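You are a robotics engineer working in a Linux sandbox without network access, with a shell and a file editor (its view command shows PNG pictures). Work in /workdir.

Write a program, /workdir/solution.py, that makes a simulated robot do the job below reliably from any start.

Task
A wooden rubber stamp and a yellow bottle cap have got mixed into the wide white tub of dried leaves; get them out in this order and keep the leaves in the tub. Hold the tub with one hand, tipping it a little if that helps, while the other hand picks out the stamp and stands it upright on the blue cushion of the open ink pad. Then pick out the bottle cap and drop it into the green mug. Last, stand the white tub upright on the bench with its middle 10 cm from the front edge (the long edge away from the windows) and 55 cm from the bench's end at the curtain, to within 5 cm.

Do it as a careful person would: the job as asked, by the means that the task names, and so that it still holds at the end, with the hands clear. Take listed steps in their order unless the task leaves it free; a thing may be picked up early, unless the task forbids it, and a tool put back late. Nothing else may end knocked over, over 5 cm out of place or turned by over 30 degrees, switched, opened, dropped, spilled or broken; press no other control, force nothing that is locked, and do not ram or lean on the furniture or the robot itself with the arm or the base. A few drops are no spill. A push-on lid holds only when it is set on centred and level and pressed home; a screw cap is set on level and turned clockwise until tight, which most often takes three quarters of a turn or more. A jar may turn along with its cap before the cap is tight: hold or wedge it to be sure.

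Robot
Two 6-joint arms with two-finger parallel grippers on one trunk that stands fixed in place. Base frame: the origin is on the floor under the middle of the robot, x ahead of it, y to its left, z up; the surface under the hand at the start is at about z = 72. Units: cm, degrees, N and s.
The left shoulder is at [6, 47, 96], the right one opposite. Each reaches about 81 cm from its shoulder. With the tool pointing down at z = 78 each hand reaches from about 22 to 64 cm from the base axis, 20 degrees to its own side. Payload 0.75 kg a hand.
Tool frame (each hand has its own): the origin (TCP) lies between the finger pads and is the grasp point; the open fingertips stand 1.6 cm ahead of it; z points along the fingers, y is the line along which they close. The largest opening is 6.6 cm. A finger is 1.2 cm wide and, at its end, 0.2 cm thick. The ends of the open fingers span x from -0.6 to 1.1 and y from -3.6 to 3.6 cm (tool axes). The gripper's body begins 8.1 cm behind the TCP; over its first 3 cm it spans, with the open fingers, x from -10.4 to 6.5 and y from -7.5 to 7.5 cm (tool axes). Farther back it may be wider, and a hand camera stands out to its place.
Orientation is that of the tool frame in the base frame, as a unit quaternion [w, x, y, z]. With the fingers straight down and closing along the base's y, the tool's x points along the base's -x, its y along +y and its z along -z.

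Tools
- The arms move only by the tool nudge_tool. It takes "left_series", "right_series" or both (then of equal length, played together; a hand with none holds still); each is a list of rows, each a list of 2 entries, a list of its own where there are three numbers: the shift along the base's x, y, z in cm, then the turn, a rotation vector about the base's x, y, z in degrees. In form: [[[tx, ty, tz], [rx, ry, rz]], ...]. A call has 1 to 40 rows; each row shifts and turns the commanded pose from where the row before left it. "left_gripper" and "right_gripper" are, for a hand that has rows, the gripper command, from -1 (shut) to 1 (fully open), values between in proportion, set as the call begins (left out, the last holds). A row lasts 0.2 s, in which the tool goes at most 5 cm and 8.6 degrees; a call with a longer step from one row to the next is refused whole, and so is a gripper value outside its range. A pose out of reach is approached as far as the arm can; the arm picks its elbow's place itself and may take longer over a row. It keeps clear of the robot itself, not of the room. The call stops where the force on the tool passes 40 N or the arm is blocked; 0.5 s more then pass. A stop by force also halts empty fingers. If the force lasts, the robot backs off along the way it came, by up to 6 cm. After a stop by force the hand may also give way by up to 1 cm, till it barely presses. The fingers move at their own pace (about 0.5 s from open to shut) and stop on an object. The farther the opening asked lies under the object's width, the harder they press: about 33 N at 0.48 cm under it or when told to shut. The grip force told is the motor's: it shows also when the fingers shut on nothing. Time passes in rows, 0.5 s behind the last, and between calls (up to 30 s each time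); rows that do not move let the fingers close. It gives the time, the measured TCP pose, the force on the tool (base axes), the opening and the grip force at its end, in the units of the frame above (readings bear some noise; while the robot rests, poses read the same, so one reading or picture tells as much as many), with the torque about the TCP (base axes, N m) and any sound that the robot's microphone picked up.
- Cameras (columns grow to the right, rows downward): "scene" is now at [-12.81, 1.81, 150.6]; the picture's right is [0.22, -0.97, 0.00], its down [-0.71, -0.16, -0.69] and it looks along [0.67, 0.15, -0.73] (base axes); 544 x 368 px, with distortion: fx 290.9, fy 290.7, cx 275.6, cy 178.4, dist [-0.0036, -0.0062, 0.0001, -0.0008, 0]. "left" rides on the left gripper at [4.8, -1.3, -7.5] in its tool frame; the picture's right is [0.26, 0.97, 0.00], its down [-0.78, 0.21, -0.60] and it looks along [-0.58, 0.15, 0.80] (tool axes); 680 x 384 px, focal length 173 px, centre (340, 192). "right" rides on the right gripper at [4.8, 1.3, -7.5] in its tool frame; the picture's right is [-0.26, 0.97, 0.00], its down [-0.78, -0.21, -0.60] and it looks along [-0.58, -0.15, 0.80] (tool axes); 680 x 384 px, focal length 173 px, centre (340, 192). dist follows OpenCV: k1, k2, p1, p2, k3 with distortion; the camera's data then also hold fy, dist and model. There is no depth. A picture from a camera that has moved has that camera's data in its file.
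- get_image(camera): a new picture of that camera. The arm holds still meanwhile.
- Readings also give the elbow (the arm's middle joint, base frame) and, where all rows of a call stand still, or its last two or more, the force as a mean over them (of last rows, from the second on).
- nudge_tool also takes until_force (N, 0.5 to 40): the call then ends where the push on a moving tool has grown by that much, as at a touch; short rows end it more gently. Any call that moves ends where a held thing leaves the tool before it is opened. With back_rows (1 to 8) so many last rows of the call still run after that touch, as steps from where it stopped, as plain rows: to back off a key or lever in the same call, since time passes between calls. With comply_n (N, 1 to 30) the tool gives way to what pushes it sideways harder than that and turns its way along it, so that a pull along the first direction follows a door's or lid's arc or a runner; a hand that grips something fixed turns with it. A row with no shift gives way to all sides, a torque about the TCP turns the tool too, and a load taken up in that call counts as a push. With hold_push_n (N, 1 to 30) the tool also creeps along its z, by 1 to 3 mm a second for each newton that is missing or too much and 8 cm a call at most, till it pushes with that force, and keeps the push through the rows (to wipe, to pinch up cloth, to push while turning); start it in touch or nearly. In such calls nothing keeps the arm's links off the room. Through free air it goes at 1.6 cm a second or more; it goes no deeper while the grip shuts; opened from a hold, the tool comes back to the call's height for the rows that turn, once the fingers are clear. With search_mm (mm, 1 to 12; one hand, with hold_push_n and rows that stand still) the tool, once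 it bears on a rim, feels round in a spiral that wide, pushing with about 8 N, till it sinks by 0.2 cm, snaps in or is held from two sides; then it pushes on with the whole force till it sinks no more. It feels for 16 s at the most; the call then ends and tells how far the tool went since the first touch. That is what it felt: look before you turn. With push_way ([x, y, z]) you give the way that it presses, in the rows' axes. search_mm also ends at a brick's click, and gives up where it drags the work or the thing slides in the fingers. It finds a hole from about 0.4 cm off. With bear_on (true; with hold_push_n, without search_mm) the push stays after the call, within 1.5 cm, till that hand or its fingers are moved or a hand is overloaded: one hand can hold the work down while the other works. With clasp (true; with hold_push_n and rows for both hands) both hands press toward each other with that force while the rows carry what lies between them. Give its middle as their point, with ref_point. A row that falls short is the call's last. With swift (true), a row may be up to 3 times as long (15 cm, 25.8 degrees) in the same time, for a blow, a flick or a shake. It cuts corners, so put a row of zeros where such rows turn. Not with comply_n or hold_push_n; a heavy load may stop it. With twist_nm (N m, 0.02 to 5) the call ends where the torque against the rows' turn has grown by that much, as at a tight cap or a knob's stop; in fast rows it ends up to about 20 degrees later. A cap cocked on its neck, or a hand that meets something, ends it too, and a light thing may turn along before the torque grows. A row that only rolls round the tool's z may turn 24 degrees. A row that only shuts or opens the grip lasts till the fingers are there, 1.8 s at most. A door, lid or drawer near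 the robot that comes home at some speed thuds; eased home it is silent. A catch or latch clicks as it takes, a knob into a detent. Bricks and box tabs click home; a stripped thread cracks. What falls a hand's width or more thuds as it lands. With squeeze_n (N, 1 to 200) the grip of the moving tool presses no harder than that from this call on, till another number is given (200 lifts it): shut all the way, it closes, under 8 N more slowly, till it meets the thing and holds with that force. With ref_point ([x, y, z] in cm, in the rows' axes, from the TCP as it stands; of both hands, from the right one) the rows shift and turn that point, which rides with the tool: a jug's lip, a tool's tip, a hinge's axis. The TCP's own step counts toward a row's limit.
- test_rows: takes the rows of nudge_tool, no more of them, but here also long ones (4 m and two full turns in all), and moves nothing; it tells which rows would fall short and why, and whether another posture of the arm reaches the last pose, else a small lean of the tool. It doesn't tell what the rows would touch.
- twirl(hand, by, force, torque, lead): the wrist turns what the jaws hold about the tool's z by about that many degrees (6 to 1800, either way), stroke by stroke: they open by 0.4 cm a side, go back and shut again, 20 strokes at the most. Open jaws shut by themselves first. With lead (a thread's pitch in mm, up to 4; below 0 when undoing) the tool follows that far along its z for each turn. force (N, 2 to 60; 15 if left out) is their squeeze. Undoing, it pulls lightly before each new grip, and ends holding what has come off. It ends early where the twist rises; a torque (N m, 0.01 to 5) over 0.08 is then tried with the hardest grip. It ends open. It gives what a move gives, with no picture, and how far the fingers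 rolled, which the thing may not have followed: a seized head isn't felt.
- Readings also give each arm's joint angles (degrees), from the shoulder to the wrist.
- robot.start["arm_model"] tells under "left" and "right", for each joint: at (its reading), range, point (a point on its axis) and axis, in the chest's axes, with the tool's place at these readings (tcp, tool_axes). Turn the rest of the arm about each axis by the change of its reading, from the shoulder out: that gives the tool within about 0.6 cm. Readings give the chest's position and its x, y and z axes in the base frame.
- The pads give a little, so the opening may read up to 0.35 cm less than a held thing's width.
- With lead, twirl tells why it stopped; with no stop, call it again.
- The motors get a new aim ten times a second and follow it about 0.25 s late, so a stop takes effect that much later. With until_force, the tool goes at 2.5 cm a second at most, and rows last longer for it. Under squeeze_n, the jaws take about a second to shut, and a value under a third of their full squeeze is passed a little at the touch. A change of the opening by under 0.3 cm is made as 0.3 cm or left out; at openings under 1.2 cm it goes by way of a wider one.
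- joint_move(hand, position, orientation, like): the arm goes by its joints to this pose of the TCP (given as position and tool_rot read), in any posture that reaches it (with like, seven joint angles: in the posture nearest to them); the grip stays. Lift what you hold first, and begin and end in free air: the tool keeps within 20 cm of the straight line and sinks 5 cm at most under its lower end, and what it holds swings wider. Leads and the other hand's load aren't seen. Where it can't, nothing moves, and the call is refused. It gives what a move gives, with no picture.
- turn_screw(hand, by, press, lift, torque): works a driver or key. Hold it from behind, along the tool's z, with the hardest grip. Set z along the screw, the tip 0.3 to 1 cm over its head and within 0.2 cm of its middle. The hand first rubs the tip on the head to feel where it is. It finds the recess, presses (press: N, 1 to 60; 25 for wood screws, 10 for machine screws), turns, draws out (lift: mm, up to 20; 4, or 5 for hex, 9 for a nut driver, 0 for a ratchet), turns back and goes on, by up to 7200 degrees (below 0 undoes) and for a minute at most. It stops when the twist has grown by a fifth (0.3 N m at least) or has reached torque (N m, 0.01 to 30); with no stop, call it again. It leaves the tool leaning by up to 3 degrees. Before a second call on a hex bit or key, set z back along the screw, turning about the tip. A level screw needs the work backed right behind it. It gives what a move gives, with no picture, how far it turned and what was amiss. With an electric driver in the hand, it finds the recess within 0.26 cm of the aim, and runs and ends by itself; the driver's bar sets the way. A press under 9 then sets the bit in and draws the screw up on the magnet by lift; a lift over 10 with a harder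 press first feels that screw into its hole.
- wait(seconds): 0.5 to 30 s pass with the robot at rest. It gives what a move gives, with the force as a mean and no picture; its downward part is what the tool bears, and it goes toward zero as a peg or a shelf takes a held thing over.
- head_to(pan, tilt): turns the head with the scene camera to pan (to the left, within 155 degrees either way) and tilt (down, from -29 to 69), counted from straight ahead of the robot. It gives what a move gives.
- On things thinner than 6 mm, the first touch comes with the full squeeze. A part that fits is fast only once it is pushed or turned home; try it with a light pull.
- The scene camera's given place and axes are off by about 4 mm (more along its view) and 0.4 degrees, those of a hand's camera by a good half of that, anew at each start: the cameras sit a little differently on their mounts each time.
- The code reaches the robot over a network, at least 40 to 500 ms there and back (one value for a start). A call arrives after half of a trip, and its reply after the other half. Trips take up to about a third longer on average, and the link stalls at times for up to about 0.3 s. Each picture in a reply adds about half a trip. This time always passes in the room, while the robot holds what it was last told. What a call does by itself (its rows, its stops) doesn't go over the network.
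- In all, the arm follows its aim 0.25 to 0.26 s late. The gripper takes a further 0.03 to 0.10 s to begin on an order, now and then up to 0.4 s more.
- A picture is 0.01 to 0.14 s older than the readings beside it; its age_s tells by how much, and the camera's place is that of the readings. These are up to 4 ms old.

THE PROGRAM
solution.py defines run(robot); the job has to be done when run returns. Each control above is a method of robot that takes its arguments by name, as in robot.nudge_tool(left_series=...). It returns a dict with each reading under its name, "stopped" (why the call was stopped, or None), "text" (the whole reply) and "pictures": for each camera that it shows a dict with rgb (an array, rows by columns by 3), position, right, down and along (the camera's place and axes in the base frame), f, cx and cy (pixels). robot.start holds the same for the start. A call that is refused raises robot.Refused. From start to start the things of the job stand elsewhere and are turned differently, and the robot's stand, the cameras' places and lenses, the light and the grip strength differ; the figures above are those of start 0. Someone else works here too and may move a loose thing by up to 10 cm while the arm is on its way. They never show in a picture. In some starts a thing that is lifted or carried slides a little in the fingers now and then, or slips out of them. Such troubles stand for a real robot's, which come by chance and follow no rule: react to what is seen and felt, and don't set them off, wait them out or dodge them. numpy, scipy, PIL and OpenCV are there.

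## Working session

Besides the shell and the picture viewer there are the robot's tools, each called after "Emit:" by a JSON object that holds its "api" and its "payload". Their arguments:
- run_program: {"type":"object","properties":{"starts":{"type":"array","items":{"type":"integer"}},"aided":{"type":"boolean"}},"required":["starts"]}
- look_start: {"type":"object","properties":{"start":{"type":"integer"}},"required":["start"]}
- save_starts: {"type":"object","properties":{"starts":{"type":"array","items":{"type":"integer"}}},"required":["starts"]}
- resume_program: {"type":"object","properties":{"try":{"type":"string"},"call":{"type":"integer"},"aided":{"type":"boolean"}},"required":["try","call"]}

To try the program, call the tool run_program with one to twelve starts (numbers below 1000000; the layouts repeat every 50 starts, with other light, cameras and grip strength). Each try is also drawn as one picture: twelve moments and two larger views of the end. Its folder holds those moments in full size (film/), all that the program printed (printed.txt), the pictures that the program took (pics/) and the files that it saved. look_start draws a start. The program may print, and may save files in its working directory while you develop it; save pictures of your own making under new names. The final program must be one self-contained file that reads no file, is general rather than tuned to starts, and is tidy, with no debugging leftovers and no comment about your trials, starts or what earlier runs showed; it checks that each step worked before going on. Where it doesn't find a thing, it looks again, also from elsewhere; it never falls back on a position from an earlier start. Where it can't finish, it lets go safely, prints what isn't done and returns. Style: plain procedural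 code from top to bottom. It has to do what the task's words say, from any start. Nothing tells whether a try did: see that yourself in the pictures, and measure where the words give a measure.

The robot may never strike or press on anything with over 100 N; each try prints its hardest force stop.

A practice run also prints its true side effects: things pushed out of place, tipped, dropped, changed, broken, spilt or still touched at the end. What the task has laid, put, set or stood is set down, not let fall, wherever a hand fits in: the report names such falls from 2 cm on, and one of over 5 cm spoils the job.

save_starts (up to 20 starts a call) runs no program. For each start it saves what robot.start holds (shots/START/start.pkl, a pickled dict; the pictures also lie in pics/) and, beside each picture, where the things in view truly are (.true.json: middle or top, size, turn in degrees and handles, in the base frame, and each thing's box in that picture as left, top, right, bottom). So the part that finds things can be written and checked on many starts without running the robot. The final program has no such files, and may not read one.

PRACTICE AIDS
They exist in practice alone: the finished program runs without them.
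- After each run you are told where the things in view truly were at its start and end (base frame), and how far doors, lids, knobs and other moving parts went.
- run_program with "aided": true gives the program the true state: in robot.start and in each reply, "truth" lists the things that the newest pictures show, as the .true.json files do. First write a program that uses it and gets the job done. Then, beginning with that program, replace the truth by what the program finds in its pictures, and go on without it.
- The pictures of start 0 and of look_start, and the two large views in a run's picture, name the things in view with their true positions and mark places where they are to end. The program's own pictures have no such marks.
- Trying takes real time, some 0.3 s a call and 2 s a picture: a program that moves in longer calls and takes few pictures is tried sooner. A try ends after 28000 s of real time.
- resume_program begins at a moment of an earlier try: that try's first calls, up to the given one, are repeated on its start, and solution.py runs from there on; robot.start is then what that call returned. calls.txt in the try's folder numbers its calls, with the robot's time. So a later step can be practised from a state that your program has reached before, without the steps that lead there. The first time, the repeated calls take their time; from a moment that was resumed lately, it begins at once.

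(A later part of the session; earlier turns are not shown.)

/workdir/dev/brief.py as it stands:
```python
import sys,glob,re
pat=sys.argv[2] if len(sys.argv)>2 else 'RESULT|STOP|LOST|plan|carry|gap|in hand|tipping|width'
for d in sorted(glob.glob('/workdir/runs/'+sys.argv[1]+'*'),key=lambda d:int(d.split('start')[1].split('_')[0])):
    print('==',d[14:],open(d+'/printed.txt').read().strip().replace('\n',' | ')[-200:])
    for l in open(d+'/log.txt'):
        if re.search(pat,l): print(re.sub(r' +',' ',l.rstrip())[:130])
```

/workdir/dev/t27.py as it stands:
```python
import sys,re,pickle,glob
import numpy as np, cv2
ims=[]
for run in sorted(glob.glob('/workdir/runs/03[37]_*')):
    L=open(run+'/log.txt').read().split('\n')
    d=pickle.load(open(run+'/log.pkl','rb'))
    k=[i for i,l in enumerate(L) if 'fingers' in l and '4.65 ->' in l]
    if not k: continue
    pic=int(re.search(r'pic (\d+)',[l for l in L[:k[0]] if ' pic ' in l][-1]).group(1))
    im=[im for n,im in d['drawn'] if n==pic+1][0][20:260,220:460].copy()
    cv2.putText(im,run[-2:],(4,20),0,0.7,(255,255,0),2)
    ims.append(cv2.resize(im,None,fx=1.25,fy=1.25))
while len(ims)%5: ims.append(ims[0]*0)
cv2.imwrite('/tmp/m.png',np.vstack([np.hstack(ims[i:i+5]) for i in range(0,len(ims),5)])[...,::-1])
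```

Emit:
{"api": "run_program", "payload": {"starts": [33,34,36,83,23,21]}}

```text
start 33: the program ran to its end; ended at 419 s after 196 calls; force stops 0; side effects: none; picture: runs/045_start33/film.png
truly, at the start (base frame, cm): leaf tub middle [44.6, 6.1, 74.8], turned -90.0 degrees; rubber stamp middle [45.6, 6.3, 76.3], turned -89.0 degrees; pad top [32.6, 17.6, 73.4], turned 6.0 degrees; lid middle [42.3, 6.0, 73.0], turned -90.0 degrees; mug middle [41.1, -8.3, 76.7], turned 11.0 degrees; packing bench top [58.5, -6.0, 72.0], turned -90.0 degrees; ink pad middle [32.2, 21.2, 72.8], turned 6.0 degrees; leaf sack middle [72.7, -20.7, 90.8], turned -90.0 degrees
truly, at the end (base frame, cm): leaf tub middle [32.5, 4.9, 74.8], turned -165.0 degrees; rubber stamp middle [32.4, 17.4, 77.3], turned -170.0 degrees; pad top [32.6, 17.6, 73.4], turned 6.0 degrees; mug middle [41.1, -8.3, 76.7], turned 11.0 degrees; packing bench top [58.5, -6.0, 72.0], turned -90.0 degrees; ink pad middle [32.2, 21.2, 72.8], turned 6.0 degrees; unsealed tea bag middle [59.9, 26.3, 72.5], its own corners [[62.1, 30.3, 72.6], [56.7, 29.6, 72.6], [57.7, 22.7, 72.5], [63.1, 23.4, 72.5]], 100% lying open; crimping iron cord middle [65.3, -34.0, 72.9]; dried leaf middle [64.5, 49.8, 72.4], turned 15.0 degrees
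truly, parts that move: crimping iron jaw turns from 16 (shut) to 0 (open) degrees: 16 at the start, 16 to 16 on the way, 16 at the end; scale lid turns from 0 (shut) to 180 (open) degrees: 180 at the start, 180 to 180 on the way, 180 at the end; scale power key slides from 0 (shut) to 2 (open) mm: -0 at the start, -0 to -0 on the way, -0 at the end; scale tare key slides from 0 (shut) to 2 (open) mm: -0 at the start, -0 to -0 on the way, -0 at the end; crimping iron switch slides from 0 (shut) to 7 (open) mm: 7 at the start, 7 to 7 on the way, 7 at the end
Done: the stamp is on the cushion, the cap in the mug and the tub at its place.
time 418.8 pictures 54

start 34: the program ran to its end; ended at 354 s after 204 calls; force stops 0; side effects: none; picture: runs/045_start34/film.png
truly, at the start (base frame, cm): leaf tub middle [44.6, 1.1, 74.8], turned -90.0 degrees; rubber stamp middle [45.6, 1.3, 76.3], turned -89.0 degrees; pad top [33.7, 30.6, 73.4], turned -54.0 degrees; lid middle [42.3, 1.0, 73.0], turned -90.0 degrees; mug middle [43.9, -29.9, 76.7], turned -170.0 degrees; packing bench top [58.5, -11.0, 72.0], turned -90.0 degrees; ink pad middle [36.6, 32.7, 72.8], turned -54.0 degrees; leaf sack middle [72.7, -25.7, 90.8], turned -90.0 degrees; crimping iron jaw middle [60.1, 5.7, 73.5], turned to 16.0 degrees (shut 16.0, open 0.0); mini crimping iron middle [63.2, 3.8, 73.5], turned 93.0 degrees; unsealed tea bag middle [59.9, 21.3, 72.5], its own corners [[62.1, 25.3, 72.6], [56.7, 24.6, 72.6], [57.7, 17.6, 72.5], [63.1, 18.4, 72.5]], 100% lying open; crimping iron cord middle [65.2, -39.0, 72.9]
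truly, at the end (base frame, cm): leaf tub middle [32.8, 0.2, 74.8], turned -151.0 degrees; rubber stamp middle [33.8, 30.7, 77.3], turned -53.0 degrees; pad top [33.7, 30.6, 73.4], turned -54.0 degrees; mug middle [43.9, -29.9, 76.7], turned -170.0 degrees; packing bench top [58.5, -11.0, 72.0], turned -90.0 degrees; ink pad middle [36.6, 32.7, 72.8], turned -54.0 degrees; crimping iron cord middle [65.2, -39.0, 72.9]; unsealed tea bag middle [59.9, 21.3, 72.5], its own corners [[62.1, 25.3, 72.6], [56.7, 24.6, 72.6], [57.7, 17.6, 72.5], [63.1, 18.4, 72.5]], 100% lying open
truly, parts that move: crimping iron jaw turns from 16 (shut) to 0 (open) degrees: 16 at the start, 16 to 16 on the way, 16 at the end; scale lid turns from 0 (shut) to 180 (open) degrees: 180 at the start, 180 to 180 on the way, 180 at the end; crimping iron switch slides from 0 (shut) to 7 (open) mm: 7 at the start, 7 to 7 on the way, 7 at the end; scale power key slides from 0 (shut) to 2 (open) mm: -0 at the start, -0 to -0 on the way, -0 at the end; scale tare key slides from 0 (shut) to 2 (open) mm: -0 at the start, -0 to -0 on the way, -0 at the end
Done: the stamp is on the cushion, the cap in the mug and the tub at its place.
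time 354.2 pictures 52

start 36: the program ran to its end; ended at 318 s after 174 calls; force stops 0; side effects: none; picture: runs/045_start36/film.png
truly, at the start (base frame, cm): leaf tub middle [44.6, 1.1, 74.8], turned -90.0 degrees; rubber stamp middle [45.6, 1.3, 76.3], turned -89.0 degrees; pad top [33.2, 23.4, 73.4], turned 24.0 degrees; lid middle [42.3, 1.0, 73.0], turned -90.0 degrees; mug middle [29.6, -24.9, 76.7], turned 159.0 degrees; packing bench top [58.5, -11.0, 72.0], turned -90.0 degrees; ink pad middle [31.7, 26.7, 72.8], turned 24.0 degrees; crimping iron jaw middle [60.1, 5.7, 73.5], turned to 16.0 degrees (shut 16.0, open 0.0); unsealed tea bag middle [59.9, 21.3, 72.5], its own corners [[62.1, 25.3, 72.6], [56.7, 24.6, 72.6], [57.7, 17.6, 72.5], [63.1, 18.4, 72.5]], 100% lying open; mini crimping iron middle [63.2, 3.8, 73.5], turned 93.0 degrees
truly, at the end (base frame, cm): leaf tub middle [33.2, -0.5, 74.8], turned -156.0 degrees; rubber stamp middle [33.1, 22.8, 77.3], turned 21.0 degrees; pad top [33.2, 23.3, 73.4], turned 24.0 degrees; mug middle [29.6, -24.9, 76.7], turned 159.0 degrees; packing bench top [58.5, -11.0, 72.0], turned -90.0 degrees; ink pad middle [31.7, 26.6, 72.8], turned 24.0 degrees; unsealed tea bag middle [59.9, 21.3, 72.5], its own corners [[62.1, 25.3, 72.6], [56.7, 24.6, 72.6], [57.7, 17.6, 72.5], [63.1, 18.4, 72.5]], 100% lying open; crimping iron cord middle [65.2, -39.0, 72.9]; leaf sack middle [72.7, -25.7, 90.8], turned -90.0 degrees
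truly, parts that move: crimping iron jaw turns from 16 (shut) to 0 (open) degrees: 16 at the start, 16 to 16 on the way, 16 at the end; scale lid turns from 0 (shut) to 180 (open) degrees: 180 at the start, 180 to 180 on the way, 180 at the end; crimping iron switch slides from 0 (shut) to 7 (open) mm: 7 at the start, 7 to 7 on the way, 7 at the end; scale power key slides from 0 (shut) to 2 (open) mm: -0 at the start, -0 to -0 on the way, -0 at the end; scale tare key slides from 0 (shut) to 2 (open) mm: -0 at the start, -0 to -0 on the way, -0 at the end
Done: the stamp is on the cushion, the cap in the mug and the tub at its place.
time 318.1 pictures 45

start 83: the program ran to its end; ended at 502 s after 243 calls; force stops 0; side effects: none; picture: runs/045_start83/film.png
truly, at the start (base frame, cm): leaf tub middle [44.6, 6.1, 74.8], turned -90.0 degrees; rubber stamp middle [45.6, 6.3, 76.3], turned -89.0 degrees; pad top [32.6, 17.6, 73.4], turned 6.0 degrees; lid middle [42.3, 6.0, 73.0], turned -90.0 degrees; mug middle [41.1, -8.3, 76.7], turned 11.0 degrees; packing bench top [58.5, -6.0, 72.0], turned -90.0 degrees; ink pad middle [32.2, 21.2, 72.8], turned 6.0 degrees; unsealed tea bag middle [59.9, 26.3, 72.5], its own corners [[62.1, 30.3, 72.6], [56.7, 29.6, 72.6], [57.7, 22.7, 72.5], [63.1, 23.4, 72.5]], 100% lying open; crimping iron jaw middle [60.1, 10.7, 73.5], turned to 16.0 degrees (shut 16.0, open 0.0); mini crimping iron middle [63.2, 8.8, 73.5], turned 93.0 degrees; leaf sack middle [72.7, -20.7, 90.8], turned -90.0 degrees
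truly, at the end (base frame, cm): leaf tub middle [33.3, 5.3, 74.8], turned 117.0 degrees; rubber stamp middle [32.5, 17.5, 77.3], turned -170.0 degrees; pad top [32.6, 17.6, 73.4], turned 6.0 degrees; mug middle [41.1, -8.3, 76.7], turned 11.0 degrees; packing bench top [58.5, -6.0, 72.0], turned -90.0 degrees; ink pad middle [32.2, 21.2, 72.8], turned 6.0 degrees; unsealed tea bag middle [59.9, 26.3, 72.5], its own corners [[62.1, 30.3, 72.6], [56.7, 29.6, 72.6], [57.7, 22.7, 72.5], [63.1, 23.4, 72.5]], 100% lying open; crimping iron cord middle [65.3, -34.0, 72.9]
truly, parts that move: crimping iron jaw turns from 16 (shut) to 0 (open) degrees: 16 at the start, 16 to 16 on the way, 16 at the end; scale lid turns from 0 (shut) to 180 (open) degrees: 180 at the start, 180 to 180 on the way, 180 at the end; crimping iron switch slides from 0 (shut) to 7 (open) mm: 7 at the start, 7 to 7 on the way, 7 at the end; scale power key slides from 0 (shut) to 2 (open) mm: -0 at the start, -0 to -0 on the way, -0 at the end; scale tare key slides from 0 (shut) to 2 (open) mm: -0 at the start, -0 to -0 on the way, -0 at the end
Done: the stamp is on the cushion, the cap in the mug and the tub at its place.
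time 501.7 pictures 61

start 23: the program ran to its end; ended at 353 s after 220 calls; force stops 0; side effects: none; picture: runs/045_start23/film.png
truly, at the start (base frame, cm): leaf tub middle [49.6, -3.9, 74.8], turned -90.0 degrees; rubber stamp middle [50.6, -3.7, 76.3], turned -89.0 degrees; pad top [42.9, 23.1, 73.4], turned -106.0 degrees; mug middle [40.1, -26.9, 76.7], turned -127.0 degrees; packing bench top [63.5, -16.0, 72.0], turned -90.0 degrees; ink pad middle [46.4, 22.1, 72.8], turned -106.0 degrees; unsealed tea bag middle [64.9, 16.3, 72.5], its own corners [[67.1, 20.3, 72.6], [61.7, 19.6, 72.6], [62.7, 12.6, 72.5], [68.1, 13.4, 72.5]], 100% lying open; crimping iron jaw middle [65.1, 0.7, 73.5], turned to 16.0 degrees (shut 16.0, open 0.0)
truly, at the end (base frame, cm): leaf tub middle [37.6, -6.1, 74.8], turned -152.0 degrees; rubber stamp middle [42.8, 22.2, 77.3], turned -104.0 degrees; pad top [42.9, 23.1, 73.4], turned -106.0 degrees; lid middle [34.8, -33.3, 73.3], turned -40.0 degrees; mug middle [34.9, -33.7, 76.7], turned -124.0 degrees; packing bench top [63.5, -16.0, 72.0], turned -90.0 degrees; ink pad middle [46.4, 22.1, 72.8], turned -106.0 degrees
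truly, parts that move: crimping iron jaw turns from 16 (shut) to 0 (open) degrees: 16 at the start, 16 to 16 on the way, 16 at the end; scale lid turns from 0 (shut) to 180 (open) degrees: 180 at the start, 180 to 180 on the way, 180 at the end; scale power key slides from 0 (shut) to 2 (open) mm: -0 at the start, -0 to -0 on the way, -0 at the end; scale tare key slides from 0 (shut) to 2 (open) mm: -0 at the start, -0 to -0 on the way, -0 at the end; crimping iron switch slides from 0 (shut) to 7 (open) mm: 7 at the start, 7 to 7 on the way, 7 at the end
Done: the stamp is on the cushion, the cap in the mug and the tub at its place.
time 352.8 pictures 54

start 21: the program ran to its end; ended at 348 s after 212 calls; force stops 0; side effects: none; picture: runs/045_start21/film.png
truly, at the start (base frame, cm): leaf tub middle [49.6, 6.1, 74.8], turned -90.0 degrees; rubber stamp middle [50.6, 6.3, 76.3], turned -89.0 degrees; pad top [34.2, 28.5, 73.4], turned -49.0 degrees; lid middle [47.3, 6.0, 73.0], turned -90.0 degrees; mug middle [53.8, -21.4, 76.7], turned -179.0 degrees; packing bench top [63.5, -6.0, 72.0], turned -90.0 degrees; ink pad middle [36.9, 30.9, 72.8], turned -49.0 degrees; unsealed tea bag middle [64.9, 26.3, 72.5], its own corners [[67.1, 30.3, 72.6], [61.7, 29.6, 72.6], [62.7, 22.7, 72.5], [68.1, 23.4, 72.5]], 100% lying open; crimping iron jaw middle [65.1, 10.7, 73.5], turned to 16.0 degrees (shut 16.0, open 0.0)
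truly, at the end (base frame, cm): leaf tub middle [35.7, 4.8, 74.8], turned -150.0 degrees; rubber stamp middle [34.5, 27.9, 77.3], turned -53.0 degrees; pad top [34.2, 28.5, 73.4], turned -49.0 degrees; mug middle [53.8, -21.4, 76.7], turned -179.0 degrees; packing bench top [63.5, -6.0, 72.0], turned -90.0 degrees; ink pad middle [36.9, 30.9, 72.8], turned -49.0 degrees; unsealed tea bag middle [64.9, 26.3, 72.5], its own corners [[67.1, 30.3, 72.6], [61.7, 29.6, 72.6], [62.7, 22.7, 72.5], [68.1, 23.4, 72.5]], 100% lying open
truly, parts that move: crimping iron jaw turns from 16 (shut) to 0 (open) degrees: 16 at the start, 16 to 16 on the way, 16 at the end; scale lid turns from 0 (shut) to 180 (open) degrees: 180 at the start, 180 to 180 on the way, 180 at the end; scale power key slides from 0 (shut) to 2 (open) mm: -0 at the start, -0 to -0 on the way, -0 at the end; scale tare key slides from 0 (shut) to 2 (open) mm: -0 at the start, -0 to -0 on the way, -0 at the end; crimping iron switch slides from 0 (shut) to 7 (open) mm: 7 at the start, 7 to 7 on the way, 7 at the end
Done: the stamp is on the cushion, the cap in the mug and the tub at its place.
time 348.4 pictures 52
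```

```bash
cd /workdir && rm -rf dev/src_v7 && cp -r src dev/src_v7; python dev/brief.py 045 "RESULT (cap|tub)|STOP|LOST|BLOCK|gap|plan.* cap|drop" | cut -c1-130; python dev/leaves.py 045; sed -i 's/045/045/; s#03\[37\]#045#; s#4.65 ->#XX#' dev/t27.py; python - <<'E'
import re,pickle,glob,numpy as np,cv2
ims=[]
for run in sorted(glob.glob('/workdir/runs/045_*')):
    L=open(run+'/log.txt').read().split('\n'); d=pickle.load(open(run+'/log.pkl','rb'))
    k=[i for i,l in enumerate(L) if '   drop' in l][-1]
    pics=[int(re.search(r'pic (\d+)',l).group(1)) for l in L[k:] if ' pic ' in l][:2]
    col=[[im for n,im in d['drawn'] if n==p+1][0][20:280,210:470].copy() for p in [pics[0]-1]+pics]
    cv2.putText(col[0],run[-2:],(4,20),0,0.7,(255,255,0),2); ims.append(np.vstack(col))
cv2.imwrite('/tmp/m.png',np.hstack(ims)[...,::-1])
E
```

```text
== 045_start21 Done: the stamp is on the cushion, the cap in the mug and the tub at its place. | time 348.4 pictures 52
103.3 gap 2.09 off [0.09 -0.09 0.07]
163.7 plan cap True 128.6 [-40.0 1.07 0.75 0.11 -34.0 53.4 0.07 0.00 0.00 0.00]
163.7 plan moved cap 0.60 [-0.04 23.7 0.92 0.01 -16.5 -50.6 0.35 -7.44 -11.3 -73.3]
223.6 plan cap True 0.24 [0.05 19.4 0.91 -0.00 -16.9 -53.2 0.31 0.00 0.00 0.00]
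260.9 replan cap 0.93 [22.5 16.1 0.76 -0.15 -71.4 6.04 0.82 0.00 0.00 0.00]
268.1 gap 0.95 off [-0.04 -0.10 0.08]
281.4 drop [0.09 0.01 -0.17] 177.5
295.3 RESULT cap in mug 0.62
302.6 RESULT tub [-0.03 -7.72] goal [35.8 4.82]
341.6 RESULT tub [0.07 -0.09] goal [35.8 4.82]
== 045_start23 Done: the stamp is on the cushion, the cap in the mug and the tub at its place. | time 352.8 pictures 54
127.9 gap 1.74 off [0.15 -0.09 0.12]
184.3 plan cap True 8.92 [-138.9 28.4 0.55 0.19 -158.0 -38.5 0.35 0.00 0.00 0.00]
184.3 plan moved cap 2.69 [-4.33 16.5 0.54 -0.13 47.8 51.0 0.35 1.77 -13.0 -54.7]
229.9 plan cap True 2.43 [-7.58 15.5 0.97 0.10 43.7 51.6 0.27 0.00 0.00 0.00]
267.6 replan cap 1.81 [-24.5 14.2 0.95 0.13 -118.8 0.75 0.12 0.00 0.00 0.00]
274.6 gap 0.43 off [0.45 0.09 -0.22]
289.8 drop [-0.05 -0.02 -0.03] 179.7
303.8 RESULT cap in mug 0.78
310.4 RESULT tub [6.44 -4.42] goal [37.4 -5.05]
345.1 RESULT tub [-0.10 -0.01] goal [37.4 -5.05]
== 045_start33 Done: the stamp is on the cushion, the cap in the mug and the tub at its place. | time 418.8 pictures 54
123.9 gap 2.36 off [0.02 0.03 0.14]
192.8 plan cap True 112.8 [-40.0 2.31 0.57 0.16 -34.3 55.2 0.06 0.00 0.00 0.00]
192.8 plan moved cap 7.40 [-0.01 28.1 0.29 -0.38 -42.4 -52.4 0.78 0.26 -4.35 -131.5]
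204.3 plan cap True 112.9 [-40.0 2.20 0.88 0.14 -34.4 54.9 0.45 0.00 0.00 0.00]
204.3 plan moved cap 7.20 [1.48 26.0 0.34 -0.05 -44.4 -53.5 0.87 0.09 -4.26 -131.3]
215.8 plan cap True 112.8 [-40.0 2.41 0.63 0.14 -34.2 55.1 0.24 0.00 0.00 0.00]
215.8 plan moved cap 8.59 [0.65 24.4 0.99 -0.15 -14.0 -46.9 0.12 0.31 -2.83 -149.6]
227.7 plan cap True 112.9 [-40.0 1.77 0.63 0.30 -34.7 55.1 0.05 0.00 0.00 0.00]
227.7 plan moved cap 8.35 [0.00 27.2 0.88 -0.34 -21.0 -56.4 0.50 -0.14 -1.23 -146.8]
238.7 plan cap True 111.9 [-32.2 10.3 0.91 0.50 -31.1 55.0 0.38 0.00 0.00 0.00]
238.7 plan moved cap 6.64 [0.01 26.1 0.07 -0.04 -44.7 -53.6 0.99 0.11 -4.37 -131.0]
250.1 plan cap True 112.8 [-40.0 1.82 0.58 0.16 -34.4 54.7 0.09 0.00 0.00 0.00]
250.1 plan moved cap 7.52 [0.00 27.2 0.38 -0.26 -45.0 -52.6 0.60 0.12 -4.38 -131.0]
261.6 plan cap False 9.11 [-154.2 34.0 0.68 0.19 35.8 4.44 0.55 0.00 0.00 0.00]
261.6 plan moved cap 3.80 [0.67 12.0 0.24 0.02 23.3 1.58 0.95 -9.65 -9.81 -69.8]
325.6 plan cap False 0.13 [-18.7 14.4 0.03 0.01 -69.6 -2.76 0.70 0.00 0.00 0.00]
331.4 replan cap 0.02 [-3.73 7.84 0.03 0.00 -48.9 -2.86 0.83 0.00 0.00 0.00]
339.4 gap 31.1 off [0.02 0.17 0.13]
353.4 drop [-0.09 -0.22 -0.32] 180.0
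358.8 RESULT cap in mug 0.84
367.1 RESULT tub [-2.56 -6.51] goal [32.8 3.71]
409.7 RESULT tub [0.03 0.05] goal [32.8 3.71]
== 045_start34 Done: the stamp is on the cushion, the cap in the mug and the tub at its place. | time 354.2 pictures 52
117.0 gap 1.31 off [0.00 0.10 0.03]
177.7 plan cap True 30.5 [-40.0 28.3 0.94 0.22 -16.9 50.8 0.30 0.00 0.00 0.00]
177.7 plan moved cap 0.62 [3.74 21.2 0.93 0.04 -13.8 -51.4 0.79 6.07 -13.0 -72.6]
232.0 plan cap True 0.29 [-0.60 18.7 0.68 -0.00 -18.2 -54.6 0.06 0.00 0.00 0.00]
271.5 replan cap 0.13 [-0.20 18.4 1.00 0.01 -50.0 -4.26 0.25 0.00 0.00 0.00]
277.4 gap 1.32 off [0.22 -0.05 -0.10]
291.5 drop [-0.22 -0.03 -0.28] 179.9
305.3 RESULT cap in mug 0.80
312.2 RESULT tub [6.37 -4.72] goal [33.5 -0.13]
347.3 RESULT tub [0.02 0.15] goal [33.5 -0.13]
== 045_start36 Done: the stamp is on the cushion, the cap in the mug and the tub at its place. | time 318.1 pictures 45
 62.5 gap 1.96 off [0.01 0.12 0.04]
125.2 plan cap True 77.4 [19.8 0.00 0.34 -0.49 -27.9 50.6 0.62 0.00 0.00 0.00]
125.2 plan moved cap 0.39 [0.24 23.6 0.69 0.01 -19.2 -56.2 0.46 -4.43 -6.92 -86.5]
180.7 plan cap True 0.13 [-0.00 20.9 0.81 -0.02 -18.5 -56.0 0.31 0.00 0.00 0.00]
220.9 replan cap 0.22 [3.08 21.6 0.77 -0.04 -174.5 1.52 0.92 0.00 0.00 0.00]
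229.2 gap 1.29 off [-0.08 -0.22 0.36]
245.9 drop [-0.27 -0.18 -0.22] 179.8
261.4 RESULT cap in mug 0.69
268.2 RESULT tub [7.61 -4.67] goal [33.8 -0.39]
310.0 RESULT tub [-0.07 0.05] goal [33.8 -0.39]
== 045_start83 Done: the stamp is on the cushion, the cap in the mug and the tub at its place. | time 501.7 pictures 61
176.0 gap 1.64 off [0.05 -0.21 0.10]
238.6 plan cap True 115.8 [-40.0 20.1 0.83 0.39 -42.5 52.2 0.49 0.00 0.00 0.00]
238.6 plan moved cap 5.69 [0.11 22.8 0.79 -0.02 -15.1 -47.5 0.46 -8.39 -10.3 -139.5]
250.2 plan cap True 115.4 [-40.0 19.8 0.56 0.22 -41.3 52.0 0.30 0.00 0.00 0.00]
250.2 plan moved cap 5.00 [10.7 17.7 0.53 0.12 -9.69 -51.9 0.05 -8.96 -10.6 -150.0]
261.3 plan cap True 116.2 [-40.0 19.1 0.70 0.49 -42.1 52.4 0.21 0.00 0.00 0.00]
261.3 plan moved cap 6.28 [-7.20 22.0 0.81 -0.34 -26.1 -53.9 0.18 -8.85 -10.4 -130.0]
272.2 plan cap True 115.9 [-40.0 19.9 0.79 0.16 -40.1 53.4 0.45 0.00 0.00 0.00]
272.2 plan moved cap 4.93 [11.3 18.7 0.88 0.19 -9.57 -53.7 0.45 -8.98 -10.7 -150.0]
353.2 plan cap True 0.47 [5.47 16.7 0.77 -0.06 -13.0 -54.7 0.14 0.00 0.00 0.00]
403.4 replan cap 1.19 [4.96 16.9 0.98 -0.02 -43.7 7.74 0.49 0.00 0.00 0.00]
412.6 gap 0.66 off [-0.21 -0.05 0.26]
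426.6 drop [0.01 -0.18 -0.21] 179.7
440.9 RESULT cap in mug 0.79
452.5 RESULT tub [-2.45 -5.83] goal [34.0 5.02]
491.7 RESULT tub [-0.11 0.11] goal [34.0 5.02]
045_start21 [4] [3] p+0 C [4] [4] p-36 stamp [4] p-0 C [4] [4] p-53 cap [3] [4] p+0 C [3] [3]
045_start23 [2] [3] p-0 C [4] [4] p-29 stamp [4] p-0 C [4] [4] p+52 [3] cap [4] [4] p+0 C [3] [3]
045_start33 [3] [3] p-0 C [2] [2] p+47 stamp [1] p+2 C [1] cap [2] [2] p-0 C [2] [2]
045_start34 [2] [2] p-0 C [4] [4] p+42 stamp [2] p+2 C [3] [2] p-55 cap [3] [2] p-0 C [2] [2]
045_start36 [2] [2] p-36 stamp [1] p-8 C [2] [2] p-56 cap [2] [1] p-0 C [1] [2]
045_start83 [2] [2] p-0 C [2] [3] [3] [5] p-39 stamp [2] p-2 C [3] [2] p-55 cap [2] [3] p+0 C [2] [3]
```

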